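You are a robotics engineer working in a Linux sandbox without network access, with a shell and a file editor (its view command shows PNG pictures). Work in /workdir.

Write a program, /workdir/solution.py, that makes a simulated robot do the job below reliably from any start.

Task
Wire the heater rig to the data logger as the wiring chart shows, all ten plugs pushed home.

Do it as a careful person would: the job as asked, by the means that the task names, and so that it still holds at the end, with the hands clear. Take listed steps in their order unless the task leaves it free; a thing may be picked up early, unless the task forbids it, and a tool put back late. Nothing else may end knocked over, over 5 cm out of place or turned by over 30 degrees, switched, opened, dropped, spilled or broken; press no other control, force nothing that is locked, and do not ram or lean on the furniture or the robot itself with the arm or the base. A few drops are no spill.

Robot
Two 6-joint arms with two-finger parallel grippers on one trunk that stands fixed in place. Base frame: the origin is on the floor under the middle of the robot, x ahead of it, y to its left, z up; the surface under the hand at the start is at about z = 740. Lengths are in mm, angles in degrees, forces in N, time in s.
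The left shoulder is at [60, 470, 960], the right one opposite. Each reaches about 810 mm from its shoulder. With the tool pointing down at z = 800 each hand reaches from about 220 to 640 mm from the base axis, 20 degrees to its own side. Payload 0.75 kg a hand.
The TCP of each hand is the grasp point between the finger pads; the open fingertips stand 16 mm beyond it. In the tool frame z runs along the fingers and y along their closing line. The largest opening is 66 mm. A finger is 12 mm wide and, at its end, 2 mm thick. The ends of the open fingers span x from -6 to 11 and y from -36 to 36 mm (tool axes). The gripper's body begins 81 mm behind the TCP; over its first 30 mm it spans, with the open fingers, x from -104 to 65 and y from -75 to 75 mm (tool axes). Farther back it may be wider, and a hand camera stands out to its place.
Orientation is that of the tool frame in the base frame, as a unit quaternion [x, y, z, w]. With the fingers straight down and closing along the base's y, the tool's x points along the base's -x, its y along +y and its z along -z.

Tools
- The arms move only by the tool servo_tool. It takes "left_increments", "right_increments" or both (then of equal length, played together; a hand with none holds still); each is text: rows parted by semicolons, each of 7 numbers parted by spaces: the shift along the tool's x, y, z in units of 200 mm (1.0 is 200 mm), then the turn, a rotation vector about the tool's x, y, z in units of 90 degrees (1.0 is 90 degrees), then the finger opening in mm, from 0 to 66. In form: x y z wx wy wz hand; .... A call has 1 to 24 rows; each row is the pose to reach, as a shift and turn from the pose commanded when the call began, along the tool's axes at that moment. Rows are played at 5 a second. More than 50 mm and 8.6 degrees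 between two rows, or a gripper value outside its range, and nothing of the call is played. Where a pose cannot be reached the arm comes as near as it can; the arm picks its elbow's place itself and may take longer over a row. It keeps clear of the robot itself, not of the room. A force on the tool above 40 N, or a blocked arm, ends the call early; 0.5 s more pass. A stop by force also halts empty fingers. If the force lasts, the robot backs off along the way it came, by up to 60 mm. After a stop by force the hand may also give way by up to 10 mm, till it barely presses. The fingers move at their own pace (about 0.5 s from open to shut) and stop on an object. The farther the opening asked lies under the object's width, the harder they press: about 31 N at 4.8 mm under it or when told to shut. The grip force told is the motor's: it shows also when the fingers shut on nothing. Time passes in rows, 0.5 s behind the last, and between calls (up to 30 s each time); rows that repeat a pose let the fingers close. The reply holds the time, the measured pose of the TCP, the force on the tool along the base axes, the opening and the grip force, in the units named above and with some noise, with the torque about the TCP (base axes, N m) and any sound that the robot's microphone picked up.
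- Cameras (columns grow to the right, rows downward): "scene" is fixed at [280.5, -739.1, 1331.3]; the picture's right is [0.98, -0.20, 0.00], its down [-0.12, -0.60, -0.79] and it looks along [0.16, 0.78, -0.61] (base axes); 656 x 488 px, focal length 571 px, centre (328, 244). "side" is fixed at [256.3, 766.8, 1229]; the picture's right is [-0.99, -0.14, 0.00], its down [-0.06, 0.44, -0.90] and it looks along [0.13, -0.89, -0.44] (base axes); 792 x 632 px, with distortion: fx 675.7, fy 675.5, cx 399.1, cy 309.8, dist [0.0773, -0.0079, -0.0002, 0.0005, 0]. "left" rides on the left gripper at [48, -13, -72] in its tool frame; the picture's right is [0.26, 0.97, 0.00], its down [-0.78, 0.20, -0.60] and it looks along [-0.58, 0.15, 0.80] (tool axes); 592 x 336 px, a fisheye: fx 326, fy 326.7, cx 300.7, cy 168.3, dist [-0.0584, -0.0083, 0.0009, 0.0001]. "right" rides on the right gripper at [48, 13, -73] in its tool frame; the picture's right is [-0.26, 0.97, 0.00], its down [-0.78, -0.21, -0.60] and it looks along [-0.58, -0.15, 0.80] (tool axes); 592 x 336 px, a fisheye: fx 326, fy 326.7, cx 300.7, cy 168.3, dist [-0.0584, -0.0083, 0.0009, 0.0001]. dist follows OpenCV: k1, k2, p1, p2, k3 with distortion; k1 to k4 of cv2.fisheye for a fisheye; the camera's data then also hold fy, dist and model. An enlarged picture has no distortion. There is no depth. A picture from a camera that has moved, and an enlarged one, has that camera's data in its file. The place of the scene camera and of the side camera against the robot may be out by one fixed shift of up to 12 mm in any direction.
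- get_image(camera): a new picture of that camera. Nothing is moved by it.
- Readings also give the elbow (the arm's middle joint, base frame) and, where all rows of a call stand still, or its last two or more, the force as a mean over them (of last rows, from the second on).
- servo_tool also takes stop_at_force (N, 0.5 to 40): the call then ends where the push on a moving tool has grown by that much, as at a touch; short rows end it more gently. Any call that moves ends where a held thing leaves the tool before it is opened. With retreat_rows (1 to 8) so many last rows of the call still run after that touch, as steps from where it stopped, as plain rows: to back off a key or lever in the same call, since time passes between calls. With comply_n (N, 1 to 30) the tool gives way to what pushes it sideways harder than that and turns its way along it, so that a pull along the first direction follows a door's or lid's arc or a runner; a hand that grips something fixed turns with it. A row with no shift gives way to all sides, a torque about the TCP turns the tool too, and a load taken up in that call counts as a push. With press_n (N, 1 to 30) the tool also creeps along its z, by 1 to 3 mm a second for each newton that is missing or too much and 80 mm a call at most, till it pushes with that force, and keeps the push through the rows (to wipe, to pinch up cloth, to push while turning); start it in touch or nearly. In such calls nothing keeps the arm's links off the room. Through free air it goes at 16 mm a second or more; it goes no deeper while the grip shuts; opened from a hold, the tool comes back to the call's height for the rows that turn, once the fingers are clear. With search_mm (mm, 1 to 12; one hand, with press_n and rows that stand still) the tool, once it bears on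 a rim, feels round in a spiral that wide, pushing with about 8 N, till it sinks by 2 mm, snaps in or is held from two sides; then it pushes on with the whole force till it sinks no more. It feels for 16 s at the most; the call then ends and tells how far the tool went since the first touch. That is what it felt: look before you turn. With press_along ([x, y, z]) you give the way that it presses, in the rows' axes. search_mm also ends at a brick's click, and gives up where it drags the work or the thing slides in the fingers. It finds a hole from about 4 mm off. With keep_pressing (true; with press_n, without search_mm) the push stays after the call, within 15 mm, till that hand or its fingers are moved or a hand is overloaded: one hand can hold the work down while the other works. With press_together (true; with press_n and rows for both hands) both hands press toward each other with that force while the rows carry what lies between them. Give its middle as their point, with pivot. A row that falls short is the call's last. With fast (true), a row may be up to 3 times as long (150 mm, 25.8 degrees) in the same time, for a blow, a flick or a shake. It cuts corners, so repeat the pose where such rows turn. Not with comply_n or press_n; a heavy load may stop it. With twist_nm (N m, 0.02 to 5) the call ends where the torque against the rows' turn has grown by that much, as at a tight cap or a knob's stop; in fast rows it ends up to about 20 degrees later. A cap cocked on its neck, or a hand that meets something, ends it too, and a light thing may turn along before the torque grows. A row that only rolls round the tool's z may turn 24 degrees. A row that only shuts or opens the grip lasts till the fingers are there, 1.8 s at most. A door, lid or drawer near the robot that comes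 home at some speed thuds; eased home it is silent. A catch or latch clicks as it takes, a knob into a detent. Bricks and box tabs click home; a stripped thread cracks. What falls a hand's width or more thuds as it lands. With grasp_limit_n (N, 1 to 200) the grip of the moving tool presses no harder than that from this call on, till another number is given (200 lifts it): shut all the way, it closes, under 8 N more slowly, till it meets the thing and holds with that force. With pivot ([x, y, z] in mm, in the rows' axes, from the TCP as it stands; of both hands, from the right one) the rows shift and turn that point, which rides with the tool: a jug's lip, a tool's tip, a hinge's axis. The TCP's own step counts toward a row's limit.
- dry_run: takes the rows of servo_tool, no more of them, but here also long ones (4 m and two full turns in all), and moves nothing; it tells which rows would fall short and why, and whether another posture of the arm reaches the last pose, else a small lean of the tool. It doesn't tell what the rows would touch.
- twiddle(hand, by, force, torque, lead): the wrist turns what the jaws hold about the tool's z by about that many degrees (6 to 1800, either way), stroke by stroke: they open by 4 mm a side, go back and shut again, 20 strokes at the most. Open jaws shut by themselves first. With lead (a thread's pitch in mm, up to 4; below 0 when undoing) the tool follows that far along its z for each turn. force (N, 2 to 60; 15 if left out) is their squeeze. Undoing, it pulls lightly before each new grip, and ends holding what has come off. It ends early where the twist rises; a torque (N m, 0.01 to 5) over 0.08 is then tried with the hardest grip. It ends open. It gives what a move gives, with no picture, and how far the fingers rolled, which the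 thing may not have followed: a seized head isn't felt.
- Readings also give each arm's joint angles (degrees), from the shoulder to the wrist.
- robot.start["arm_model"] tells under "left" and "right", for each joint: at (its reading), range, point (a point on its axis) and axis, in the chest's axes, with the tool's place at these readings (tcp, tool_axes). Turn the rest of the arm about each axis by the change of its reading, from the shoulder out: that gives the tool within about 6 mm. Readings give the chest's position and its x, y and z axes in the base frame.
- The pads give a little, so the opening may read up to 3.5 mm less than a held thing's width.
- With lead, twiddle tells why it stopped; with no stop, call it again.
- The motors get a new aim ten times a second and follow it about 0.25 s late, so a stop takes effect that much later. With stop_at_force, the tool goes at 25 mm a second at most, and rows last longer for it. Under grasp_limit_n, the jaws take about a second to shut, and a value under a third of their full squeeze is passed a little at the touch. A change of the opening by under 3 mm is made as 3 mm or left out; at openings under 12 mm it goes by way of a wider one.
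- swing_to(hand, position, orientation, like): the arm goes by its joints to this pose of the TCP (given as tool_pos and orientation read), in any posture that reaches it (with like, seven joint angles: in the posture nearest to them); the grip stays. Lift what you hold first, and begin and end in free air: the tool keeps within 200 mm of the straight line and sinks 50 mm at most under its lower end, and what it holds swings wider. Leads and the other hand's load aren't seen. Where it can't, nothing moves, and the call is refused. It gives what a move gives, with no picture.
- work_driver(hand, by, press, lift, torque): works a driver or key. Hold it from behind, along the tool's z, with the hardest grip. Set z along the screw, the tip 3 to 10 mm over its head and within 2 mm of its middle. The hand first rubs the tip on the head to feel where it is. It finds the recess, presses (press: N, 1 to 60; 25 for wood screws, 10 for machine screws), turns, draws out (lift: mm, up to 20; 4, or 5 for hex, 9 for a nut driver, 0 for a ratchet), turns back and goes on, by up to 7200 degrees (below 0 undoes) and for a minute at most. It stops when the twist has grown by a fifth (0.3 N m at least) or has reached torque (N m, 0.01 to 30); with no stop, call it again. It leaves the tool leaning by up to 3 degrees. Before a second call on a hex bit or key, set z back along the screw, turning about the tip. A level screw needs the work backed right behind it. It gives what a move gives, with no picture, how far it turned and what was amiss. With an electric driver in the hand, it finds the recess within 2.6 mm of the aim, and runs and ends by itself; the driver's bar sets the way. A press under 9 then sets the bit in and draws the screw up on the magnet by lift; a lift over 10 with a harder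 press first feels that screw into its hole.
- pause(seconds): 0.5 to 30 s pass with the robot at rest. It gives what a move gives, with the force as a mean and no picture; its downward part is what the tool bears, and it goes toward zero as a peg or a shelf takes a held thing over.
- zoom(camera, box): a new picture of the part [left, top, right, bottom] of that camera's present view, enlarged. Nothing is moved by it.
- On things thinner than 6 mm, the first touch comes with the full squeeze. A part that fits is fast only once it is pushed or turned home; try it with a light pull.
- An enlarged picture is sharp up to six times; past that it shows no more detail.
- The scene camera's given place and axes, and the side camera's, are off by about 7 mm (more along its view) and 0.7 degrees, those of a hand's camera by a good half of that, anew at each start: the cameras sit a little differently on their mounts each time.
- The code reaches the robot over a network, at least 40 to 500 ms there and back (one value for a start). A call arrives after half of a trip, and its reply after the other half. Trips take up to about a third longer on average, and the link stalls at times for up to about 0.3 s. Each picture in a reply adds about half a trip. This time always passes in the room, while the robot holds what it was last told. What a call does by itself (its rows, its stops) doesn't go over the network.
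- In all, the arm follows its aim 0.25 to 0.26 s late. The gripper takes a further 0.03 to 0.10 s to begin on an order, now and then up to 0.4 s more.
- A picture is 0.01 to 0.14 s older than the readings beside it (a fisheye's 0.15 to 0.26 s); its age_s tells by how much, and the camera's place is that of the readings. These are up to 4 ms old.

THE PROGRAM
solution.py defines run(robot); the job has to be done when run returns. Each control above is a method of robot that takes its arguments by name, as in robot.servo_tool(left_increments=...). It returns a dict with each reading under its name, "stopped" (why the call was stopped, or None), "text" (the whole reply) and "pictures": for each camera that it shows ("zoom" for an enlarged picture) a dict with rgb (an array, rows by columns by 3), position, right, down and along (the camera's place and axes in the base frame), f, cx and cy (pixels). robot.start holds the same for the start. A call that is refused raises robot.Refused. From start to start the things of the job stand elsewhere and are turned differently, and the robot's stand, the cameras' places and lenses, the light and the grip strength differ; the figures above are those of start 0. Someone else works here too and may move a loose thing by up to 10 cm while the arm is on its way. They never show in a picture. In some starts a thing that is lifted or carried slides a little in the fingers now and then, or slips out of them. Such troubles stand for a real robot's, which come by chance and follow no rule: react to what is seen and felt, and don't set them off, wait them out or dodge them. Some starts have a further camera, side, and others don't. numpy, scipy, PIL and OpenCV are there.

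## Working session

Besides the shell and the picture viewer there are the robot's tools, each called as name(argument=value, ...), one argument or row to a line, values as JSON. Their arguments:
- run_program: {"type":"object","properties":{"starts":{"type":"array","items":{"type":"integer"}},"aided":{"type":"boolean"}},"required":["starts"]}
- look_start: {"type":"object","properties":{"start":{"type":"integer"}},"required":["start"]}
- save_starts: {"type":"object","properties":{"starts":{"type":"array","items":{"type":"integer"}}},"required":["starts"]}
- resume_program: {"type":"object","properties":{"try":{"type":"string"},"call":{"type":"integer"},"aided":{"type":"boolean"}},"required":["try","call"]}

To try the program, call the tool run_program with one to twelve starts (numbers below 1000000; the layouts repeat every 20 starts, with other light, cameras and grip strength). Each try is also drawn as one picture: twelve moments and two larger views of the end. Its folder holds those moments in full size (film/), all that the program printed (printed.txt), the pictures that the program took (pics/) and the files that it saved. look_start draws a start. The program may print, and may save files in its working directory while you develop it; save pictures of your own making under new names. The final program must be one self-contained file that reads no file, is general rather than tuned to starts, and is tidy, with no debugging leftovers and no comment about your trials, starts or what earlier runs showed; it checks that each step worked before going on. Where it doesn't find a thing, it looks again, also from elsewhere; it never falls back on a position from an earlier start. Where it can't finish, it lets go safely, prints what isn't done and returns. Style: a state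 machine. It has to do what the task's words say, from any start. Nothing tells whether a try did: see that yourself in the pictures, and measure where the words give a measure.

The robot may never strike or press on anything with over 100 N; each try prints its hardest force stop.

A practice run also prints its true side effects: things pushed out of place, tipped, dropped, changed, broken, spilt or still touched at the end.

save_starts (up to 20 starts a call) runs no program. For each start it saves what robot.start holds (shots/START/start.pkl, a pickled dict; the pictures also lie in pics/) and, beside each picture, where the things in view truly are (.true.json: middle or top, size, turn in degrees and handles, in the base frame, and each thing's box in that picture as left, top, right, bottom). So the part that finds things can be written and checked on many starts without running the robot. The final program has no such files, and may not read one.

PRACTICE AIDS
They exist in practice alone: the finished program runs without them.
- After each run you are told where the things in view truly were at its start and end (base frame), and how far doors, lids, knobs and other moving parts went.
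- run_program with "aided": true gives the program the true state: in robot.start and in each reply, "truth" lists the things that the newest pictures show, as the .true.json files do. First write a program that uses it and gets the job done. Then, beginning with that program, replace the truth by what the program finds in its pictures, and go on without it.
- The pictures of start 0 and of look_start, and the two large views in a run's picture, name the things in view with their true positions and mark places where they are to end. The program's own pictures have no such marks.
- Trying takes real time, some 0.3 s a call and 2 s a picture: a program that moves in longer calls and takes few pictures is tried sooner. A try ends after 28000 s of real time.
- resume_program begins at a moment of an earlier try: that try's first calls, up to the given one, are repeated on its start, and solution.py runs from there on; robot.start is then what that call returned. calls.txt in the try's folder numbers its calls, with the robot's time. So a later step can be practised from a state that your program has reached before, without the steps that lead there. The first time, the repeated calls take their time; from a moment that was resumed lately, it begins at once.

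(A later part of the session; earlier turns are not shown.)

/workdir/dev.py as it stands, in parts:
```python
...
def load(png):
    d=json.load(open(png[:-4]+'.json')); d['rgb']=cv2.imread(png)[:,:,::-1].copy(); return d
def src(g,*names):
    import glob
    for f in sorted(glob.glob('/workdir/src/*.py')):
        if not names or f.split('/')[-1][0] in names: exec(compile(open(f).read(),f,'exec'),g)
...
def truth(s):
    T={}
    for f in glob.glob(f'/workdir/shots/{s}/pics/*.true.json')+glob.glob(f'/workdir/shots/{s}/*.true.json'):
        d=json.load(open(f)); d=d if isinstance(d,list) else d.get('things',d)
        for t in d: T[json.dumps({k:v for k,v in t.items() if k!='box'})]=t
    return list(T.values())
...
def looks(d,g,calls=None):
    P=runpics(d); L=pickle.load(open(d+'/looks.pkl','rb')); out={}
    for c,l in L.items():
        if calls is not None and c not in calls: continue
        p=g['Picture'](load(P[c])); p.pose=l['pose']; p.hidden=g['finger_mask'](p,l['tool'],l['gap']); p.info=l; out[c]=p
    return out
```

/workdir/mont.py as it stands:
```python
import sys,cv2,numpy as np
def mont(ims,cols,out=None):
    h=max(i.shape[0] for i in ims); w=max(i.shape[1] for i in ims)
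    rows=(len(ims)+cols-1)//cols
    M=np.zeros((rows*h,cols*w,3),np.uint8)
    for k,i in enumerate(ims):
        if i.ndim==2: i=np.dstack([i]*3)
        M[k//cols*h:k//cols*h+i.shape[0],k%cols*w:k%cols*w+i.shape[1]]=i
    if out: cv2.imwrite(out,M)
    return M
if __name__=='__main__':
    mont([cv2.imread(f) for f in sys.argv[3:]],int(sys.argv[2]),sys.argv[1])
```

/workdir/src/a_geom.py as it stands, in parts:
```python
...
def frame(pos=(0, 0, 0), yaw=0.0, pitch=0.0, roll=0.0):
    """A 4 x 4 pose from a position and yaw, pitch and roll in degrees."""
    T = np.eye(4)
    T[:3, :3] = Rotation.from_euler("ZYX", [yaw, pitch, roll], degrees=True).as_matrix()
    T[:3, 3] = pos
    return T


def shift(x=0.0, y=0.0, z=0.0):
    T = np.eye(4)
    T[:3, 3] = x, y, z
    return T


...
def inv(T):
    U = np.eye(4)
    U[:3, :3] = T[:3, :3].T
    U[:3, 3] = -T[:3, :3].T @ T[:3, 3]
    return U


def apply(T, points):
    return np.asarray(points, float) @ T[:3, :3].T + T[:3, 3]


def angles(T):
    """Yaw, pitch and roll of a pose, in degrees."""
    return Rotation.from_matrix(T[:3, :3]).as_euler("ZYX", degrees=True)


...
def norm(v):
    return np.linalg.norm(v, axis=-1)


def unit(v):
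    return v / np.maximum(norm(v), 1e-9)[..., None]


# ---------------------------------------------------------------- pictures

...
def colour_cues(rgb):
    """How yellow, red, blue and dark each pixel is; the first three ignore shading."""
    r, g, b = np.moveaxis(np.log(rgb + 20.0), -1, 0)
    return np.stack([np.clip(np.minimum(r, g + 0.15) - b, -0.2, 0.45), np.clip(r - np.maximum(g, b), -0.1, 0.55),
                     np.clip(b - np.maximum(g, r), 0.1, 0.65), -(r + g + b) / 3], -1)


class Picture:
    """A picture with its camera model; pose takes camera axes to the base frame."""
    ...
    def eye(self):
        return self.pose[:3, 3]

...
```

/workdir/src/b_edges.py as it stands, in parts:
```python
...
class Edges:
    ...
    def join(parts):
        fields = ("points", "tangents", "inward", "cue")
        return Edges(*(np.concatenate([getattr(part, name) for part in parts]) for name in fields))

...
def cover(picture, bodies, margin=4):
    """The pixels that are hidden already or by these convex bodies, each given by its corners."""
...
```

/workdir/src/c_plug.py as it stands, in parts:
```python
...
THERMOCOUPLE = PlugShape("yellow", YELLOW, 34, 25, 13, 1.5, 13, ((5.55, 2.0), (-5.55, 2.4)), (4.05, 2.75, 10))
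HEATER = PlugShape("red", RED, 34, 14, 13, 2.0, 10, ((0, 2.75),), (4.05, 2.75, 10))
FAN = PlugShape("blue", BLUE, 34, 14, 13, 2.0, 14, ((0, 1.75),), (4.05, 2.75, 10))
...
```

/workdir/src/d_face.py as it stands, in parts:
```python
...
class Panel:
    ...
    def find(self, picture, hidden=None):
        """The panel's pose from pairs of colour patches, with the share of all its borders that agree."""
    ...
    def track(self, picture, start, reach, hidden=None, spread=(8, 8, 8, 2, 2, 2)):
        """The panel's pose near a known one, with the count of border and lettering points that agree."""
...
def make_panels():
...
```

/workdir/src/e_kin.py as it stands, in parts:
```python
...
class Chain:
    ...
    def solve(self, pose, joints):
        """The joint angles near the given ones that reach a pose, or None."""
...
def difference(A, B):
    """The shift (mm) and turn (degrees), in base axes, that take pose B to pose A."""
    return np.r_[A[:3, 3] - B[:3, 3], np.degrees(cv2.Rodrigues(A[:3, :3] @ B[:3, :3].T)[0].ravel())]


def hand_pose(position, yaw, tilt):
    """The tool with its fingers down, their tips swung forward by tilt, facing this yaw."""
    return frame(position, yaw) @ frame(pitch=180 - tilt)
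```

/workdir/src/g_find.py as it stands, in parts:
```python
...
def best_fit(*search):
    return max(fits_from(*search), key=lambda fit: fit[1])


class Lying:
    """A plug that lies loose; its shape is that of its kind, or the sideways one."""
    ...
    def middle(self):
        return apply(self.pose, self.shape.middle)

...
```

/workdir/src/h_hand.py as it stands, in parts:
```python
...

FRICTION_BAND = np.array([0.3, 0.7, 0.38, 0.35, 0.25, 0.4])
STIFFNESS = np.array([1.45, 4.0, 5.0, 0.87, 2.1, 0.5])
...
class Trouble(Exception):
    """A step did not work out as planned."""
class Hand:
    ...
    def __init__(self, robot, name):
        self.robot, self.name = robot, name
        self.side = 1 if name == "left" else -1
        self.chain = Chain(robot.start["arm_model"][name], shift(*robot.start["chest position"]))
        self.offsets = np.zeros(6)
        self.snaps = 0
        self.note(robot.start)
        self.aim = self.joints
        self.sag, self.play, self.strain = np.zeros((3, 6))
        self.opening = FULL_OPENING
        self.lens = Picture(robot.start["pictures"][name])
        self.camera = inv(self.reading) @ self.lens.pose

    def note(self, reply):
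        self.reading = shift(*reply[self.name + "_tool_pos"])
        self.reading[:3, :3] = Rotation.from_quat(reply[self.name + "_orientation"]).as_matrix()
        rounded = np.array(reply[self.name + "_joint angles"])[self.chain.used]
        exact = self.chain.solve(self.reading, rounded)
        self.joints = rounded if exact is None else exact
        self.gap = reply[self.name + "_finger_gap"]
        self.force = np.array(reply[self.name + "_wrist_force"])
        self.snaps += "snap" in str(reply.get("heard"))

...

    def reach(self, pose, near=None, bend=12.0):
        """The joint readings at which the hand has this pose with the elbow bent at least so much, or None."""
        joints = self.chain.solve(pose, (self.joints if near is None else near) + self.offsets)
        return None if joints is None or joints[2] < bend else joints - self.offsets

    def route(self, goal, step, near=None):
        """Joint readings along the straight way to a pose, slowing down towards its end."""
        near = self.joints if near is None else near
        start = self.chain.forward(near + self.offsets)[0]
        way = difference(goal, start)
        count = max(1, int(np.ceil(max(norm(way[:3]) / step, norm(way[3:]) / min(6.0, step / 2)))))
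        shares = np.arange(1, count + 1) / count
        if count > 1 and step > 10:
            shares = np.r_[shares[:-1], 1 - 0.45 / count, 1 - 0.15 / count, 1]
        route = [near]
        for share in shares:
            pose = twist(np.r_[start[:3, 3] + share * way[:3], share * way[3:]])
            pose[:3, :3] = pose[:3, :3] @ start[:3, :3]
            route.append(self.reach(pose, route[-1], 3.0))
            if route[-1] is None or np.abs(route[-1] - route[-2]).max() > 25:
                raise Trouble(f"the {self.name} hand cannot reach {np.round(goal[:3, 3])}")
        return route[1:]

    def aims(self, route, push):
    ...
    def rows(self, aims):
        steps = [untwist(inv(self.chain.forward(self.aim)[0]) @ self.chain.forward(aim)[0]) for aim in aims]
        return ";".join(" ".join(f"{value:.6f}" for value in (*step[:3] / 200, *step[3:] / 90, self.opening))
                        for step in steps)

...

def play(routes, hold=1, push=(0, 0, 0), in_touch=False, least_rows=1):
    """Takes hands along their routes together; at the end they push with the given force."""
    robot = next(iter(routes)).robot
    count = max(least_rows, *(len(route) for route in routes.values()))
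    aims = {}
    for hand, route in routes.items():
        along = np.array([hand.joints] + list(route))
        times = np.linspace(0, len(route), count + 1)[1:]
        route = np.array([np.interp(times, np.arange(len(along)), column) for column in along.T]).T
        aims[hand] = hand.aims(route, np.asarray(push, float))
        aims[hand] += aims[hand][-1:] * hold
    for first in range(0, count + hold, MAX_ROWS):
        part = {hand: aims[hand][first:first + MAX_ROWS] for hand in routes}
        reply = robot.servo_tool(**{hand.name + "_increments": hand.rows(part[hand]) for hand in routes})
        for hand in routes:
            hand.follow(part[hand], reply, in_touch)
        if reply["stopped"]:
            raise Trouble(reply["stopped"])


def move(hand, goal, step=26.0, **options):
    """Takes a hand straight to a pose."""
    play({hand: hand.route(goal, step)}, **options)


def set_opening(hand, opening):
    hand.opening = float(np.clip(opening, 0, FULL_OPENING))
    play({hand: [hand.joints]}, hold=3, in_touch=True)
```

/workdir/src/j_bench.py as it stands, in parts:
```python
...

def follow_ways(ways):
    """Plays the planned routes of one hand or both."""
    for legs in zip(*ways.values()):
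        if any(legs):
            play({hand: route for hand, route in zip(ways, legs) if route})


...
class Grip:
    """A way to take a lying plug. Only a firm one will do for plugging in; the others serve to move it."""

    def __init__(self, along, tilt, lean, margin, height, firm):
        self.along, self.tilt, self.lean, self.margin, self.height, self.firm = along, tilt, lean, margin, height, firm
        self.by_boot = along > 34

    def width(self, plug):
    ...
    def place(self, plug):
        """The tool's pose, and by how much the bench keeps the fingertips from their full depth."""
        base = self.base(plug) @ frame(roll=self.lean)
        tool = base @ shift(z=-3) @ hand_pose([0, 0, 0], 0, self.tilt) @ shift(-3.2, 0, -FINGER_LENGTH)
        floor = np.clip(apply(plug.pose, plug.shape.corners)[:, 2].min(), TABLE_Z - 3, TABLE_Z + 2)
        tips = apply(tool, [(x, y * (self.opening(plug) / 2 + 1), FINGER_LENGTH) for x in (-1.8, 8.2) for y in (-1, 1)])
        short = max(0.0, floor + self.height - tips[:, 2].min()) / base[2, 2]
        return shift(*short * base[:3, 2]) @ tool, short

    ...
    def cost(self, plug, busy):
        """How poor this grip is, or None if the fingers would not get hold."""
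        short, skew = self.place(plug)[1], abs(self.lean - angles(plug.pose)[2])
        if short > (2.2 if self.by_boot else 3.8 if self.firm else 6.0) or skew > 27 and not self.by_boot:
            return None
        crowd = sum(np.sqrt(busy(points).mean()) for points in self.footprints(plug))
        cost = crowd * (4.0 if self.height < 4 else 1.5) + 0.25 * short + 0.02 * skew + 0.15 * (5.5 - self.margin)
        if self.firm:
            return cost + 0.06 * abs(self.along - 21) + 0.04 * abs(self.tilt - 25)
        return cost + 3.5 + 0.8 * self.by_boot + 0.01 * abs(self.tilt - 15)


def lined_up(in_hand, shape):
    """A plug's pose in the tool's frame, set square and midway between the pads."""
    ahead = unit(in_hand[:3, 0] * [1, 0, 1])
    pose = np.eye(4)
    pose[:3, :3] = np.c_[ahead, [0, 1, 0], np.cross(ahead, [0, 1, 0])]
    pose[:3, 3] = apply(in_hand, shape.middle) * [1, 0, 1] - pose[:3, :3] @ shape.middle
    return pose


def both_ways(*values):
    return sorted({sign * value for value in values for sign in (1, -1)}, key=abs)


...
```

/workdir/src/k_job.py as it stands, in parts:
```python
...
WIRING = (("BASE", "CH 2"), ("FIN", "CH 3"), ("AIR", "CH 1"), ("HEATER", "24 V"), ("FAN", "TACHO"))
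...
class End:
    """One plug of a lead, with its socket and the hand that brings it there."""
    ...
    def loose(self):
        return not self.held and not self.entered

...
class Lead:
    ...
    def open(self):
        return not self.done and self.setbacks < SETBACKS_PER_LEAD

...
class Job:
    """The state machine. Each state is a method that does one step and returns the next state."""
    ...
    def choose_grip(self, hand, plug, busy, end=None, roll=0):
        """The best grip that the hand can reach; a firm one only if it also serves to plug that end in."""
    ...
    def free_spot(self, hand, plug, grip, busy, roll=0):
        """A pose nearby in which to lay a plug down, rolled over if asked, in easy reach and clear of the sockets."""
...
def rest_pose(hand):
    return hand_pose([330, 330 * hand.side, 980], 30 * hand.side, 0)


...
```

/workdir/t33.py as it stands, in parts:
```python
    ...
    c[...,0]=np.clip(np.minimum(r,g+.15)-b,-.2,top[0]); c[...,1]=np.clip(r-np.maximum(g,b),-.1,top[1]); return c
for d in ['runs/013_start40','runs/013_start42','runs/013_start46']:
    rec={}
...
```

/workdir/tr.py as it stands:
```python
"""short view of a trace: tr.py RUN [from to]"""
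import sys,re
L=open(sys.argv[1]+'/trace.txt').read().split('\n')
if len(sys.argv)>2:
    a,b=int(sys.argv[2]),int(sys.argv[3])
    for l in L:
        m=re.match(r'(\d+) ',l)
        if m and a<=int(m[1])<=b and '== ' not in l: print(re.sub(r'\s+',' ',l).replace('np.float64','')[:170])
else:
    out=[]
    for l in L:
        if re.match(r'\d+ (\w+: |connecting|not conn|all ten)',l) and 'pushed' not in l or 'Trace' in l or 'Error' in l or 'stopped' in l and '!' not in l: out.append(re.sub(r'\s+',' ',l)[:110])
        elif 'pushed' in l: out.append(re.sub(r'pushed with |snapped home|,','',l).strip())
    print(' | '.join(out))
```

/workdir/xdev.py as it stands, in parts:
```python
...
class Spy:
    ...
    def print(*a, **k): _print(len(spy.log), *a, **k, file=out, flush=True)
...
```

```bash
cd /workdir && cp -r src v/src_ctx4 && python3 - <<'E'
import re
def sub(f,a,b,n=1):
    s=open(f).read(); assert s.count(a)>=1,(f,a); assert n!=1 or s.count(a)==1,(f,a,s.count(a)); open(f,'w').write(s.replace(a,b))
sub('src/a_geom.py','-0.2, 0.45), np.clip(r - np.maximum(g, b), -0.1, 0.55)','-0.2, 0.7), np.clip(r - np.maximum(g, b), -0.1, 0.75)')
f='src/h_hand.py'
sub(f,'[0.3, 0.7, 0.38, 0.35, 0.25, 0.4]','[0.24, 0.7, 0.35, 0.11, 0.05, 0.22]')
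sub(f,'self.snaps = 0\n','self.snapped = False\n')
sub(f,'self.snaps += "snap" in str(reply.get("heard"))','self.snapped |= "snap" in str(reply.get("heard"))')
sub(f,'''    def reach(self, pose, near=None, bend=12.0):
        """The joint readings at which the hand has this pose with the elbow bent at least so much, or None."""
        joints = self.chain.solve(pose, (self.joints if near is None else near) + self.offsets)
        return None if joints is None or joints[2] < bend else joints - self.offsets

    def route(self, goal, step, near=None):
        """Joint readings along the straight way to a pose, slowing down towards its end."""
''','''    def reach(self, pose, near=None, bend=12.0, spare=4.0):
        """The joint readings for a pose, with the elbow bent and the joints off their stops by so much; or None."""
        joints = self.chain.solve(pose, (self.joints if near is None else near) + self.offsets)
        if joints is None or joints[2] < bend or np.minimum(joints - self.chain.low, self.chain.high - joints).min() < spare:
            return None
        return joints - self.offsets

    def route(self, goal, step, near=None, partly=False):
        """Joint readings along the straight way to a pose, slowing down at its end; partly: as far as the arm gets."""
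''')
sub(f,'''            route.append(self.reach(pose, route[-1], 3.0))
            if route[-1] is None or np.abs(route[-1] - route[-2]).max() > 25:
                raise Trouble(f"the {self.name} hand cannot reach {np.round(goal[:3, 3])}")
        return route[1:]
''','''            joints = self.reach(pose, route[-1], 3.0, 0.0)
            if joints is None or np.abs(joints - route[-1]).max() > 25:
                if partly:
                    return route
                raise Trouble(f"the {self.name} hand cannot reach {np.round(goal[:3, 3])}")
            route.append(joints)
        return route[1:]
''')
sub(f,'def play(routes, hold=1, push=(0, 0, 0), in_touch=False, least_rows=1):','def play(routes, hold=1, push=(0, 0, 0), in_touch=False, least_rows=1, **options):')
sub(f,'hand.rows(part[hand]) for hand in routes})','hand.rows(part[hand]) for hand in routes}, **options)')
sub(f,'''def set_opening(''','''def steer(hand, goal, step, tolerance):
    """Takes a hand to a pose, correcting until it is that near."""
    for _ in range(3):
        move(hand, goal, step)
        if norm(difference(goal, hand.pose)[:3]) < tolerance:
            return


def set_opening(''')
E
python3 - <<'E'
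import pickle,numpy as np
s,l=pickle.load(open('/workdir/runs/013_start42/log.pkl','rb'))
for i in range(1183,1213):
    n,k,r=l[i]
    if n=='servo_tool':
        h=[a for a in k][0].split('_')[0]
        print(i+1,h,r[h+'_tool_pos'],r[h+'_wrist_force'],r[h+'_finger_gap'],r['stopped'] and r['stopped'][:30])
E
python3 tr.py runs/013_start42 1178 1260 | grep -v "CH 1 \[" | cut -c1-150; grep -h moves runs/013_*/trace.txt | sed 's/np.float64//g'
```

```text
1184 right [435.6, -167.8, 771.1] [-2.3, -3.0, 3.0] 35.9 None
1185 right [431.6, -170.4, 758.9] [1.6, 1.4, 4.2] 35.9 None
1186 right [431.6, -170.5, 758.7] [0.0, 0.8, 6.2] 24.1 None
1187 right [428.3, -172.6, 779.9] [3.7, 4.2, -4.5] 24.1 None
1189 left [461.3, 285.1, 991.3] [-6.9, 0.8, -1.3] 65.9 None
1191 right [429.0, -203.1, 782.7] [3.6, 4.4, -4.3] 24.1 None
1192 left [462.3, 289.8, 997.4] [-0.5, 0.2, -3.9] 65.9 None
1194 right [427.9, -239.0, 783.1] [3.8, 5.5, -3.9] 24.1 None
1195 left [460.3, 282.0, 999.0] [6.4, -0.6, 0.5] 65.9 None
1197 right [427.6, -260.7, 787.6] [7.0, 10.7, -4.4] 23.7 None
1198 left [460.0, 279.2, 994.7] [-5.9, 1.7, -2.8] 65.9 None
1200 right [427.8, -268.6, 796.6] [11.8, 23.2, -5.0] 23.7 None
1201 left [456.9, 269.8, 998.8] [5.4, -0.2, -1.9] 65.9 None
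1203 right [427.5, -264.8, 806.9] [0.9, 4.2, -1.6] 23.7 stopped in row 6 (right hand):
1205 left [330.7, 336.6, 980.0] [3.9, -1.8, -0.1] 65.9 None
1206 left [457.3, 262.5, 991.3] [-6.1, 1.3, -2.1] 65.9 None
1208 right [428.5, -272.6, 815.4] [12.6, 21.5, -6.8] 23.7 None
1209 left [456.9, 264.7, 999.0] [7.4, -1.8, 0.3] 65.9 None
1211 right [428.9, -270.5, 826.4] [1.6, 3.5, -1.6] 23.7 stopped in row 6 (right hand):
1213 left [330.6, 334.9, 979.4] [4.1, -2.3, 1.0] 65.9 None
1178 loose [('y', 432, 356, 748, 78, 1.41), ('y', 440, 219, 749, 2, 1.4)]
1178 loose [('y', 320, -128, 749, -103, 1.39), ('y', 440, -173, 749, -14, 1.37)]
1178 connecting AIR to CH 1
1180 grip 0.0 [21, 25, 0, 5.5, 1.4, True, False] roll 0 [ 439.8 -173.1 750.5] [-14.9 1.8 -2. ]
1183 near 0.99 [ 0.4 0.1 -3.7 2. 0.2 -0.1]
1185 down -0.4 [ 1.2 0.2 -0.4] [1.6 1.4 4.2]
1193 moves [(6, 5, 418), (1, -1, 562)]
1196 moves [(11, 11, 443), (0, 0, 598)]
1199 moves [(16, 16, 449), (0, 0, 619)]
1202 moves [(10, 10, 448), (1, 1, 627)]
1203 ! stopped in row 6 (right hand): the force on the tool passed its limit at 40 N (the readings are from after the stop); the commanded pose is now
1203 pair: stopped in row 6 (right hand): the force on the tool passed its limit at 40 N (the readings are from after the stop); the commanded pose is
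1210 moves [(1, 1, 446), (0, 0, 632)]
1211 ! stopped in row 6 (right hand): the force on the tool passed its limit at 40 N (the readings are from after the stop); the commanded pose is now
1211 pair: stopped in row 6 (right hand): the force on the tool passed its limit at 40 N (the readings are from after the stop); the commanded pose is
1220 moves [(8, 8, 439), (2, 1, 640)]
1225 moves [(9, 9, 459), (1, -1, 670)]
1230 moves [(54, 54, 469), (1, 0, 734)]
1235 moves [(35, 34, 470), (2, -1, 769)]
1238 grip 2.3 [11, 18, 0, 5.5, 4.6, True, False] roll 0 [429.5 54.5 747.4] [70.5 0.1 1.8]
1241 near 0.79 [-0.7 -0.2 -1.4 -2.1 0. -0.3]
1243 down -0.9 [ 1.3 -0.3 -0.9] [-1. 1.8 4.4]
1252 wide 0.1 0.22
1252 insert: the plug for CH 1 is not seen in the fingers
1257 wide 0.1 0.24
1257 insert: the plug for CH 1 is not seen in the fingers
241 moves [(34, 34, 490), (1, 1, 494), (1, 1, 413)]
340 moves [(32, 32, 489), (5, 5, 445)]
57 moves [(33, 33, 494), (1, 0, 406), (1, 0, 326)]
564 moves [(26, 26, 482), (1, -1, 600)]
1193 moves [(6, 5, 418), (1, -1, 562)]
1196 moves [(11, 11, 443), (0, 0, 598)]
1199 moves [(16, 16, 449), (0, 0, 619)]
1202 moves [(10, 10, 448), (1, 1, 627)]
1210 moves [(1, 1, 446), (0, 0, 632)]
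1220 moves [(8, 8, 439), (2, 1, 640)]
1225 moves [(9, 9, 459), (1, -1, 670)]
1230 moves [(54, 54, 469), (1, 0, 734)]
1235 moves [(35, 34, 470), (2, -1, 769)]
172 moves [(33, 32, 491), (0, 0, 404), (0, 0, 333)]
363 moves [(27, 27, 483), (1, 0, 453)]
```

```bash
cd /workdir && python3 - <<'E'
def sub(f,a,b,n=1):
    s=open(f).read(); assert s.count(a)>=1,(f,a); assert n!=1 or s.count(a)==1,(f,a,s.count(a)); open(f,'w').write(s.replace(a,b))
f='src/j_bench.py'
sub(f,'def follow_ways(ways):','def follow_ways(ways, **options):')
sub(f,'for hand, route in zip(ways, legs) if route})','for hand, route in zip(ways, legs) if route}, **options)')
sub(f,'''    def __init__(self, along, tilt, lean, margin, height, firm):
        self.along, self.tilt, self.lean, self.margin, self.height, self.firm = along, tilt, lean, margin, height, firm
        self.by_boot = along > 34
''','''    def __init__(self, along, tilt, lean, margin, height, turn=0, firm=False):
        self.along, self.tilt, self.lean, self.turn = along, tilt, lean, turn
        self.margin, self.height, self.firm = margin, height, firm
        self.by_boot = along > 34
''')
sub(f,'hand_pose([0, 0, 0], 0, self.tilt)','hand_pose([0, 0, 0], self.turn, self.tilt)')
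sub(f,'''        if short > (2.2 if self.by_boot else 3.8 if self.firm else 6.0) or skew > 27 and not self.by_boot:
            return None
''','''        shallow = short + plug.shape.width / 2 * np.sin(np.radians(skew))
        if short > 1.8 if self.by_boot else shallow > 6 or skew > 27 or self.firm and short > 3.8:
            return None
''')
sub(f,'''    ahead = unit(in_hand[:3, 0] * [1, 0, 1])
    pose = np.eye(4)
    pose[:3, :3] = np.c_[ahead, [0, 1, 0], np.cross(ahead, [0, 1, 0])]
''','''    ahead, left = unit(in_hand[:3, 0] * [1, 0, 1]), [0, np.sign(in_hand[1, 1]), 0]
    pose = np.eye(4)
    pose[:3, :3] = np.c_[ahead, left, np.cross(ahead, left)]
''')
s=open(f).read(); i=s.index('GRIPS = ')
s=s[:i]+'''GRIPS = ([Grip(*way, firm=True) for way in itertools.product((21, 16, 26, 11), (25, 18, 11), both_ways(0, 6, 11, 16),
                                                             (5.5, 3.5), (1.4, 4.6))]
         + [Grip(*way) for way in itertools.product((17, 27, 8), (15, 0, -15), both_ways(0, 10, 17, 23),
                                                    (4.0,), (0.5, 4.6), (0, 180))]
         + [Grip(along, tilt, lean, 3.5, -0.5, turn) for lean in both_ways(0, 10, 18, 24, 28, 32)
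            for along, tilt, turn in ((41.5, 15, 0), (44.5, 0, 0), (42.5, 0, 180), (40.5, -12, 180))])
'''
open(f,'w').write(s)
E
cat > t40.py <<'E'
# grips on true layouts
import dev,sys,pickle,json,glob
from dev import *
src(globals())
class R:
    Refused=Exception
    def __init__(s,st): s.start=st
for s in map(int,sys.argv[1:]):
    st=pickle.load(open(f'shots/{s}/start.pkl','rb'))
    T=truth(s)
    if s==int(sys.argv[1]): print(T[:30])
    break
E
python3 t40.py 2 | cut -c1-3000; ls shots
```

```text
[{'name': 'thermocouple lead', 'centre': [377.0, 117.0, 742.0], 'corners': [[424.0, 334.0, 746.0], [329.0, -100.0, 746.0], [329.0, -100.0, 746.0], [424.0, 334.0, 746.0]], 'top_z': 746.0, 'box': [80, -33, 468, 145]}, {'name': 'thermocouple plug', 'centre': [430.0, 361.0, 746.0], 'size': [25.0, 13.0, 57.0], 'yaw': -12.0, 'tilt': 90, 'foot_top_z': [740.0, 753.0], 'box': [465, 134, 496, 163]}, {'name': 'thermocouple plug', 'centre': [323.0, -127.0, 746.0], 'size': [25.0, 13.0, 57.0], 'yaw': 168.0, 'tilt': 90, 'foot_top_z': [740.0, 753.0], 'box': [60, -49, 120, 7]}, {'name': 'thermocouple lead', 'centre': [379.0, -90.0, 743.0], 'corners': [[397.0, 130.0, 748.0], [397.0, 130.0, 748.0], [383.0, -312.0, 746.0], [383.0, -312.0, 746.0]], 'top_z': 748.0, 'box': [-18, -47, 315, 117]}, {'name': 'thermocouple plug', 'centre': [404.0, 157.0, 747.0], 'size': [25.0, 13.0, 57.0], 'yaw': -14.0, 'tilt': 88, 'foot_top_z': [740.0, 755.0], 'box': [312, 67, 366, 106]}, {'name': 'thermocouple plug', 'centre': [383.0, -339.0, 746.0], 'size': [25.0, 13.0, 57.0], 'yaw': -179.0, 'tilt': 90, 'foot_top_z': [740.0, 753.0], 'box': [-23, 14, 6, 55]}, {'name': 'thermocouple lead', 'centre': [388.0, 30.0, 743.0], 'corners': [[362.0, 249.0, 746.0], [362.0, 249.0, 746.0], [401.0, -190.0, 746.0], [401.0,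 -190.0, 746.0]], 'top_z': 746.0, 'box': [38, 10, 432, 97]}, {'name': 'thermocouple plug', 'centre': [361.0, 276.0, 746.0], 'size': [25.0, 13.0, 57.0], 'yaw': 1.0, 'tilt': 90, 'foot_top_z': [740.0, 753.0], 'box': [429, 65, 475, 99]}, {'name': 'thermocouple plug', 'centre': [402.0, -217.0, 746.0], 'size': [25.0, 13.0, 57.0], 'yaw': -178.0, 'tilt': 90, 'foot_top_z': [740.0, 753.0], 'box': [17, 25, 55, 65]}, {'name': 'heater lead', 'centre': [481.0, -174.0, 743.0], 'corners': [[523.0, 43.0, 747.0], [454.0, -393.0, 746.0], [454.0, -393.0, 746.0], [523.0, 43.0, 747.0]], 'top_z': 747.0, 'box': [-30, 8, 220, 165]}, {'name': 'heater plug', 'centre': [528.0, 68.0, 746.0], 'size': [14.0, 13.0, 54.0], 'yaw': -11.0, 'tilt': 90, 'foot_top_z': [740.0, 753.0], 'box': [212, 157, 254, 178]}, {'name': 'heater plug', 'centre': [450.0, -419.0, 746.0], 'size': [14.0, 13.0, 54.0], 'yaw': 173.0, 'tilt': 90, 'foot_top_z': [740.0, 753.0], 'box': [-29, 66, -18, 85]}, {'name': 'fan lead', 'centre': [496.0, 28.0, 742.0], 'corners': [[484.0, 250.0, 746.0], [484.0, 250.0, 746.0], [511.0, -193.0, 746.0], [511.0, -193.0, 746.0]], 'top_z': 746.0, 'box': [158, 129, 379, 167]}, {'name': 'fan plug', 'centre': [482.0, 278.0, 746.0], 'size': [14.0, 13.0, 58.0], 'yaw': 3.0, 'tilt': 90, 'foot_top_z': [740.0, 753.0]}, {'name': 'fan plug', 'centre': [513.0, -221.0, 746.0], 'size': [14.0, 13.0, 58.0], 'yaw': -177.0, 'tilt': 90, 'foot_top_z': [740.0, 753.0], 'box': [29, 113, 43, 121]}]
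0
1
10
11
12
13
14
15
16
17
18
19
2
3
4
5
6
7
8
9
```

```bash
cd /workdir && python3 - <<'E'
import dev
T=dev.truth(2)
print([ (t['name'],t['centre'],t.get('size')) for t in T if 'plug' not in t['name'] and 'lead' not in t['name']])
import glob; print(glob.glob('shots/2/*')+glob.glob('shots/2/pics/*'))
E
```

```text
[]
['shots/2/start.pkl', 'shots/2/pics', 'shots/2/pics/000_scene.png', 'shots/2/pics/000_left.json', 'shots/2/pics/000_left.png', 'shots/2/pics/000_side.true.json', 'shots/2/pics/000_scene.json', 'shots/2/pics/000_scene.true.json', 'shots/2/pics/000_right.true.json', 'shots/2/pics/000_right.png', 'shots/2/pics/000_left.true.json', 'shots/2/pics/000_side.json', 'shots/2/pics/000_right.json', 'shots/2/pics/000_side.png']
```

```bash
cd /workdir && export OMP_NUM_THREADS=1 OPENBLAS_NUM_THREADS=1 && cat > t41.py <<'E'
import dev,sys,pickle,json,glob
from dev import *
src(globals())
out={}
for s in range(20):
    st=pickle.load(open(f'shots/{s}/start.pkl','rb'))
    best=[]
    for c,d in st['pictures'].items():
        p=Picture(d); p.hidden=np.zeros((p.height,p.width),bool)
        for k,pan in enumerate(make_panels()):
            pose,sh=pan.find(p,p.hidden)
            if sh>.45: best.append((sh,pose[0,3],pose[1,3]+290*k,c,k))
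    best.sort(reverse=True)
    x=min((438,488,538),key=lambda v:abs(v-np.median([b[1] for b in best]))) if best else None
    y=min((120,70),key=lambda v:abs(v-np.median([b[2] for b in best]))) if best else None
    out[s]=(x,y); print(s,x,y,[(round(b[0],2),round(b[1]),round(b[2]),b[3]) for b in best[:3]])
json.dump(out,open('v/faces.json','w'))
E
python3 t41.py
```

```text
0 538 120 [(1.0, 529, 111, 'left'), (0.87, 521, 166, 'side'), (0.82, 527, 110, 'scene')]
1 488 70 [(0.99, 464, 83, 'right'), (0.99, 482, 49, 'side'), (0.9, 479, 36, 'side')]
2 538 120 [(1.0, 535, 116, 'left'), (0.98, 532, 133, 'side'), (0.9, 527, 153, 'side')]
3 538 120 [(1.0, 540, 106, 'left'), (0.93, 533, 111, 'scene'), (0.92, 519, 93, 'scene')]
4 538 120 [(0.99, 538, 123, 'left'), (0.96, 517, 89, 'scene'), (0.9, 515, 77, 'scene')]
5 538 120 [(1.0, 533, 121, 'left'), (0.94, 515, 138, 'side'), (0.92, 529, 105, 'scene')]
6 538 70 [(1.0, 532, 88, 'left'), (0.96, 534, 54, 'scene'), (0.88, 531, 101, 'side')]
7 438 120 [(0.98, 457, 147, 'left'), (0.83, 446, 139, 'side'), (0.78, 451, 104, 'scene')]
8 488 120 [(1.0, 464, 101, 'left'), (0.96, 467, 94, 'scene'), (0.91, 458, 159, 'side')]
9 488 120 [(1.0, 472, 124, 'left'), (1.0, 460, 126, 'scene'), (0.94, 458, 119, 'scene')]
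10 538 120 [(0.98, 545, 99, 'right'), (0.96, 545, 116, 'left'), (0.93, 503, 87, 'scene')]
11 538 70 [(0.99, 530, 111, 'left'), (0.98, 527, 97, 'side'), (0.94, 532, 91, 'right')]
12 538 70 [(1.0, 545, 77, 'left'), (1.0, 525, 53, 'scene'), (0.96, 535, 61, 'scene')]
13 438 70 [(1.0, 453, 84, 'scene'), (0.98, 444, 95, 'scene'), (0.95, 423, 75, 'left')]
14 438 120 [(0.98, 421, 111, 'scene'), (0.97, 416, 119, 'scene'), (0.89, 429, 115, 'right')]
15 438 120 [(0.98, 447, 108, 'left'), (0.87, 441, 154, 'side'), (0.77, 447, 116, 'right')]
16 538 120 [(1.0, 547, 123, 'left'), (1.0, 556, 104, 'right'), (0.95, 525, 97, 'scene')]
17 538 120 [(0.96, 544, 117, 'scene'), (0.95, 521, 159, 'side'), (0.95, 556, 116, 'left')]
18 488 120 [(0.96, 472, 102, 'side'), (0.86, 494, 112, 'right'), (0.83, 474, 115, 'left')]
19 488 70 [(0.96, 469, 50, 'side'), (0.91, 480, 57, 'left'), (0.88, 473, 51, 'side')]
```

```bash
cd /workdir && export OMP_NUM_THREADS=1 OPENBLAS_NUM_THREADS=1 && cat > t40.py <<'E'
# grips on true layouts
import dev,sys,pickle,json,glob,os
from dev import *
src(globals())
F={int(k):v for k,v in json.load(open('v/faces.json')).items()}
for d in glob.glob('runs/*/looks.pkl'):
    L=pickle.load(open(d,'rb')); s=int(d.split('start')[1].split('/')[0])%20
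    P=[l['panels'] for l in L.values() if l['panels']]
    if P: 
        x,y=P[-1][0][:2,3]; F[s]=[min((438,488,538),key=lambda v:abs(v-x)),min((120,70),key=lambda v:abs(v-y))]
class R:
    Refused=Exception
    def __init__(s,st): s.start=st
_p=print
def print(*a,**k): pass
K={'thermocouple plug':THERMOCOUPLE,'heater plug':HEATER,'fan plug':FAN}
def setup(s):
    st=pickle.load(open(f'shots/{s}/start.pkl','rb'))
    job=Job(R(st)); x,y=F[s]
    rig,log=make_panels(); rig.pose=frame([x,y,776]); log.pose=frame([x,y-290,776])
    job.panels=dict(zip(job.hands,(rig,log)))
    job.leads=[Lead([End(h,p,next(l for l in pair if l in p.labels)) for h,p in job.panels.items()]) for pair in WIRING]
    for h in job.hands: h.joints=h.reach(rest_pose(h))
    plugs=[];cables=[];seen=set()
    for t in truth(s):
        key=(t['name'],tuple(t['centre']))
        if key in seen: continue
        seen.add(key)
        if t['name'] in K:
            k=K[t['name']]; pose=frame(t['centre'],t['yaw']+90)@shift((44+k.pin_length)/2-k.pin_length); pose[2,3]=746.5
            p=Lying(k,k,pose); plugs.append(p); job.loose[job.hands[0] if pose[1,0]>0 else job.hands[1]].append(p)
        elif 'lead' in t['name']:
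            c=np.array(t['corners']); a,b=c[c[:,1].argmin()],c[c[:,1].argmax()]; cables.append(np.linspace(a,b,300))
    return job,plugs,cables
from scipy.spatial import cKDTree
for s in map(int,sys.argv[1:]):
    job,plugs,cables=setup(s); o=[]
    for h in job.hands:
        for p in job.loose[h]:
            pts=np.concatenate(cables+[apply(q.pose,[(x,y,0) for x in range(-44,1,2) for y in np.linspace(-q.kind.width/2+2,q.kind.width/2-2,7)]) for q in plugs if q is not p])[:,:2]
            tree=cKDTree(pts); busy=lambda P:(tree.query(np.reshape(P,(-1,3))[:,:2])[0]<2.5)*1.0
            end=next(e for e in job.ends if e.hand is h and e.kind is p.kind)
            try:
                g=job.choose_grip(h,p,busy,end); c=g.cost(p,busy)
                if not g.firm or c>1.5:
                    sp='' if g.firm else (job.free_spot(h,p,g,busy)[:2,3]-p.pose[:2,3]).round()
                    o.append(f"{p.kind.name}{p.middle[:2].round()} {'F' if g.firm else 'move'} {c:.1f} a{g.along} t{g.tilt} l{g.lean} h{g.height} r{g.turn} {sp}")
            except Trouble as t: o.append(f"{p.kind.name}{p.middle[:2].round()} !!{t}")
    _p(s,F[s],len(plugs),' | '.join(o),flush=True)
E
(python3 t40.py 0 1 2 3 4 5 6 7 8 9 > v/o1.txt &  python3 t40.py 10 11 12 13 14 15 16 17 18 19 > v/o2.txt; wait); cat v/o1.txt v/o2.txt
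```

```text
0 [538, 120] 10 yellow[ 315. -256.] F 1.9 a21 t25 l0 h4.6 r0 
1 [488, 70] 10 blue[480. 253.] F 1.5 a21 t11 l-16 h1.4 r0 
2 [538, 120] 10 yellow[404. 156.] F 1.9 a21 t25 l0 h4.6 r0  | red[528.  68.] move 5.3 a44.5 t0 l-28 h-0.5 r0 [-70.  50.] | yellow[ 402. -216.] F 1.8 a21 t25 l0 h4.6 r0  | blue[ 513. -219.] F 1.5 a21 t18 l16 h1.4 r0 
3 [538, 120] 10 yellow[ 473. -276.] F 2.0 a21 t18 l0 h4.6 r0 
4 [538, 120] 10 red[438. 175.] F 1.5 a26 t25 l0 h1.4 r0  | blue[509. 185.] move 4.7 a17 t0 l-23 h0.5 r0 [-50.  30.] | yellow[ 328. -223.] F 1.8 a21 t25 l0 h4.6 r0 
5 [538, 120] 10 yellow[364. 184.] F 1.8 a21 t25 l0 h4.6 r0  | red[484. 137.] F 1.8 a21 t18 l0 h4.6 r0  | red[ 540. -355.] move 3.7 a17 t15 l0 h0.5 r180 [-30. -20.] | blue[ 511. -231.] F 3.7 a21 t25 l16 h1.4 r0 
6 [538, 70] 10 yellow[518.  46.] move 5.1 a44.5 t0 l-18 h-0.5 r0 [-130.   20.]
7 [438, 120] 10 yellow[ 226. -200.] F 1.9 a21 t25 l0 h4.6 r0 
8 [488, 120] 10 yellow[333. 176.] F 1.9 a21 t25 l0 h4.6 r0 
9 [488, 120] 10 yellow[322. 135.] F 1.9 a21 t25 l0 h4.6 r0  | blue[ 454. -171.] F 4.1 a21 t25 l16 h1.4 r0 
10 [538, 120] 10 
11 [538, 120] 10 yellow[ 406. -210.] F 1.8 a21 t25 l0 h4.6 r0 
12 [538, 70] 10 
13 [438, 70] 10 yellow[396.  68.] F 3.4 a21 t25 l-6 h1.4 r0  | yellow[ 361. -327.] F 2.0 a21 t18 l0 h4.6 r0 
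14 [438, 120] 10 
15 [438, 120] 10 yellow[264.  89.] F 1.8 a21 t25 l0 h4.6 r0  | red[427. 119.] move 5.1 a41.5 t15 l-24 h-0.5 r0 [-70.   0.] | blue[405. 216.] F 3.4 a26 t25 l-16 h1.4 r0  | yellow[ 421. -143.] move 5.0 a41.5 t15 l18 h-0.5 r0 [-80.  20.]
16 [538, 120] 10 yellow[ 483. -132.] F 1.8 a21 t18 l0 h4.6 r0 
17 [538, 120] 10 red[510.  61.] move 4.3 a17 t0 l-17 h0.5 r0 [-60.  80.]
18 [488, 120] 10 red[400. 118.] F 1.7 a21 t25 l0 h4.6 r0  | yellow[ 463. -139.] move 5.0 a41.5 t15 l18 h-0.5 r0 [-110.    0.] | blue[ 457. -214.] F 2.4 a11 t25 l11 h1.4 r0 
19 [488, 70] 10 red[399.  62.] F 1.8 a21 t18 l0 h4.6 r0  | blue[472. 162.] move 5.1 a41.5 t15 l-24 h-0.5 r0 [-110.    0.] | yellow[ 355. -234.] F 1.5 a26 t25 l0 h1.4 r0 
```

```bash
cd /workdir && export OMP_NUM_THREADS=1 OPENBLAS_NUM_THREADS=1 && grep -h " gap " runs/013_start4*/trace.txt | cut -c1-90 | head -70; cat > t42.py <<'E'
import dev,sys,pickle,re
from dev import *
src(globals())
for run in ('013_start40','013_start46','013_start42'):
    d='runs/'+run
    calls=[(int(m[1]),m[2]) for m in re.finditer(r'^(\d+) (.+?) gap',open(d+'/trace.txt').read(),re.M)]
    P=looks(d,globals(),[c for c,_ in calls]); o=[]
    for c,lab in calls:
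        p=P[c]; I=p.info
        pans=make_panels()
        for q,T in zip(pans,I['panels']): q.pose=T
        pan=next(q for q in pans if lab in q.labels); k=pan.labels.index(lab); shape=pan.shapes[k]
        roll={e[0]:e[4] for e in I['ends']}; has={e[0]:e[5] is not None for e in I['ends']}
        bodies=[apply(pan.pose@pan.socket(i)@frame(roll=roll[l]),pan.shapes[i].outline) for i,l in enumerate(pan.labels) if has[l]]
        face,cnt=pan.track(p,pan.pose,4,cover(p,bodies),(3,3,3,.5,.5,.5))
        socket=face@pan.socket(k)
        rolls=(0,) if shape is THERMOCOUPLE else range(-40,50,10)
        guesses=[socket@frame([-out,0,0],roll=r) for out in np.arange(0,shape.pin_length) for r in rolls]
        pose,share=best_fit(p,shape,guesses,3,(2,1),(3,.3,.3,4,1.5,1))
        rel=inv(socket)@pose
        print(run[-2:],c,lab,cnt,(socket[:3,3]-(pan.pose@pan.socket(k))[:3,3]).round(1),round(share,2),rel[:3,3].round(1),angles(rel).round(1))
E
python3 t42.py
```

```text
527 BASE gap 0.7 0.74 [0.2 0.5 0.4] [-0.1  0.1 -0.2]
529 FIN gap 0.7 0.74 [-0.7  0.2  1.2] [-0.1 -0.  -0.3]
531 AIR gap 1.1 0.74 [-1.5 -0.1  1.3] [ 0.9 -0.3  0.2]
533 HEATER gap -0.1 0.69 [-0.8 -0.4  1.6] [ 0.4 -3.2  0.2]
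535 FAN gap -2.3 0.53 [0.7 0.  1.5] [-0.5 -0.2 45.1]
538 CH 1 gap 1.5 0.73 [-4.8  1.2  1.8] [0.4 0.1 0.1]
540 CH 2 gap 4.1 0.75 [-3.  -0.3  1.8] [0.5 0.2 0. ]
542 CH 3 gap 4.1 0.6 [-3.6  0.9  3.5] [ 1.  -4.4  0.1]
544 TACHO gap -0.1 0.55 [ 0.4 -0.1 -1.6] [ 0.6 -4.5  4.3]
546 24 V gap 0.7 0.75 [0.3 0.8 0.5] [-1.9 -0.   1.2]
549 CH 2 gap 4.5 0.75 [-2.7  0.5  1.8] [0.5 0.1 0.1]
573 CH 2 gap 2.9 0.74 [-2.7 -0.1  1.7] [-0.1  0.7  0.1]
597 CH 2 gap 3.5 0.74 [-3.1 -0.1  1.4] [-0.2  0.4  0. ]
621 CH 2 gap 3.7 0.74 [-3.3  0.1  1.7] [-0.1  0.6  0. ]
645 CH 2 gap 3.3 0.67 [-3.4  0.3  2.4] [ 0.4 -2.8 -0.1]
671 CH 2 gap 3.5 0.66 [-3.3  0.6  2.3] [ 0.4 -3.5  0.1]
1360 BASE gap 0.9 0.74 [0.1 0.8 0.5] [ 0.2 -0.7 -0.1]
1362 HEATER gap 0.1 0.6 [-0.5  0.7  1.6] [-1.5 -4.6 -2.1]
1364 FAN gap 0.7 0.69 [ 1.   0.6 -1.3] [ -1.   -0.6 -14.6]
1367 CH 2 gap 0.7 0.66 [0.4 0.7 1.3] [ 0.2 -3.2 -0.2]
1369 TACHO gap 0.3 0.48 [-0.3 -0.7  0.3] [-1.4 -3.  -1.4]
1371 TACHO gap -1.1 0.6 [-0.3 -0.6  2.1] [-1.9 -4.6 -0.5]
1373 24 V gap -2.1 0.45 [ 2.2 -0.5  1.1] [ 0.3 -8.  -3.6]
1375 24 V gap 0.9 0.71 [-0.7 -0.4  0.3] [-0.7 -4.8 -0.2]
649 BASE gap 0.9 0.74 [-1.8  0.5  1.2] [ 0.2  0.  -0. ]
651 FIN gap 1.1 0.69 [-2.3 -0.3  1.8] [ 1.7 -1.3 -0.1]
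653 AIR gap 1.1 0.57 [-0.8  0.3  0.5] [-1.1  0.   0. ]
655 HEATER gap 0.9 0.63 [-0.9  0.3  1.1] [  0.7   0.2 -51.9]
657 FAN gap 0.1 0.75 [ 0.2 -0.1 -0.4] [ -0.5   0.  -20.4]
660 CH 1 gap 2.3 0.74 [-4.1  0.8  2.1] [0.3 0.  0.1]
662 CH 2 gap 1.5 0.64 [-4.3  0.8  3.8] [-0.1 -5.6  0. ]
664 CH 3 gap 2.3 0.75 [-4.5  0.7  1.8] [-0.4 -0.2  0.2]
666 TACHO gap 0.5 0.75 [-1.6  0.1  1.1] [-0.1 -0.8  0.2]
668 24 V gap 0.5 0.74 [-0.1  0.2 -0.3] [-0.7 -0.1  0.5]
671 CH 2 gap 1.7 0.64 [-4.3  1.1  3.7] [ 0.  -5.6  0.1]
695 CH 2 gap 2.5 0.74 [-4.4  1.   2.3] [-0.2  0.3  0.1]
720 CH 2 gap 1.3 0.66 [-5.2  1.7  4. ] [-0.4 -5.5  0. ]
40 527 BASE 52 [ 0.7 -0.6 -0.4] 0.75 [-0.5  0.   0.3] [ 0.3 -0.2 -0.1]
40 529 FIN 72 [ 0.5 -0.6 -0.2] 0.75 [-0.6  0.1  0.4] [ 0.4 -0.  -0.2]
40 531 AIR 87 [ 0.5 -0.6 -0.7] 0.75 [-1.1 -0.2  0.8] [ 1.3 -0.5 -0.1]
40 533 HEATER 100 [ 0.3 -0.4 -0.3] 0.66 [-0.8 -0.1  0.3] [ 0.7 -1.7 -0. ]
40 535 FAN 78 [ 0.1 -0.5 -0.3] 0.75 [-0.5  0.1  0.1] [-0.2 -0.2  0.2]
40 538 CH 1 40 [0.4 0.8 0.3] 0.73 [-0.8 -0.2  0.2] [ 0.7 -0.   0.1]
40 540 CH 2 79 [ 0.2 -0.2  1. ] 0.75 [-0.7 -0.1 -0. ] [0.6 0.3 0.1]
40 542 CH 3 76 [0.6 0.7 0.3] 0.65 [-0.9 -0.1  0.1] [0.5 0.3 0.1]
40 544 TACHO 95 [1.  0.4 0. ] 0.62 [-0.5  0.1  0.2] [-0.1  0.4  0.4]
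40 546 24 V 70 [ 1.   0.5 -0.1] 0.76 [-0.6  0.2  0. ] [-1.8  0.4  1.2]
40 549 CH 2 75 [0.5 0.6 0.9] 0.75 [-0.7 -0.1  0. ] [0.6 0.1 0.1]
40 573 CH 2 82 [0.4 0.3 0.6] 0.74 [-0.4 -0.   0.1] [-0.   0.8 -0. ]
40 597 CH 2 81 [0.4 0.2 0.5] 0.74 [-0.5 -0.1  0.1] [-0.1  0.5 -0.1]
40 621 CH 2 79 [0.3 0.4 0.5] 0.74 [-0.5 -0.1  0.1] [-0.   0.7 -0. ]
40 645 CH 2 82 [0.3 0.4 0.6] 0.74 [-0.5 -0.1  0.1] [-0.1  0.9 -0.1]
40 671 CH 2 81 [0.5 0.5 0.3] 0.75 [-0.5  0.   0. ] [-0.1  0.4 -0.1]
46 649 BASE 55 [ 0.9 -0.7  0.5] 0.74 [-0.5  0.   0.1] [ 0.7 -0.1  0. ]
46 651 FIN 73 [ 0.6 -0.7  0.5] 0.73 [-1.1 -0.3  0.4] [ 2.3 -0.  -0.1]
46 653 AIR 76 [ 0.8 -0.5  0.1] 0.58 [-0.8  0.3  0.2] [-0.6  0.2  0. ]
46 655 HEATER 83 [ 0.4 -0.5  0.6] 0.68 [-0.4 -0.2 -0.1] [ 1.3 -0.5  5. ]
46 657 FAN 64 [ 0.2 -0.5  0.1] 0.75 [-0.4  0.   0.1] [ -0.3  -0.2 -20.5]
46 660 CH 1 41 [-0.9  0.1  0.4] 0.75 [-0.3 -0.2 -0. ] [ 0.3 -0.   0. ]
46 662 CH 2 69 [-0.6 -0.3 -0.2] 0.74 [-0.7  0.1  0.1] [-0.6  0.3  0.1]
46 664 CH 3 63 [-0.2  0.4 -0.2] 0.75 [-1.2 -0.1  0.4] [-0.2 -0.1  0.1]
46 666 TACHO 66 [ 0.2  0.1 -0.9] 0.76 [-0.6  0.   0.4] [ 0.  -0.3  0.1]
46 668 24 V 60 [ 0.1  0.1 -0.5] 0.74 [-0.2  0.1 -0. ] [-0.5 -0.2  0.4]
46 671 CH 2 60 [-0.5  0.1 -0.5] 0.75 [-0.7 -0.   0.3] [-0.5  0.2  0.2]
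46 695 CH 2 69 [-0.5 -0.1 -0.3] 0.74 [-0.4  0.2  0.2] [-0.   0.5  0.1]
46 720 CH 2 56 [-0.4  0.2 -0.5] 0.73 [-0.7  0.2  0.3] [-0.9  0.3  0.1]
42 1360 BASE 60 [ 0.1 -0.   0.3] 0.74 [-0.7 -0.2  0.3] [ 0.8 -0.7 -0.2]
42 1362 HEATER 97 [ 0.   0.1 -0.3] 0.72 [-1.2 -0.2 -0.1] [-1.9 -1.8 -3.4]
42 1364 FAN 69 [-0.4 -0.2 -0.3] 0.69 [-1.1  0.1  0. ] [ -0.6  -0.2 -14.6]
42 1367 CH 2 60 [0.3 1.  0.4] 0.66 [-0.8 -0.4  0.2] [ 0.5 -0.4 -0.4]
42 1369 TACHO 54 [-0.2  0.2  0. ] 0.55 [-0.8 -0.   0.3] [-0.6  0.   0.6]
42 1371 TACHO 69 [ 0.6  0.3 -1.1] 0.69 [-1.2  0.   0.1] [-0.9  0.4 -1.3]
42 1373 24 V 41 [-0.4  0.3  0.1] 0.6 [-1.3 -0.1 -0. ] [ 0.2 -2.7  0.3]
42 1375 24 V 50 [ 0.1  0.1 -0.5] 0.66 [-1.3  0.1 -0.2] [ 0.2 -2.8 -0.2]
```

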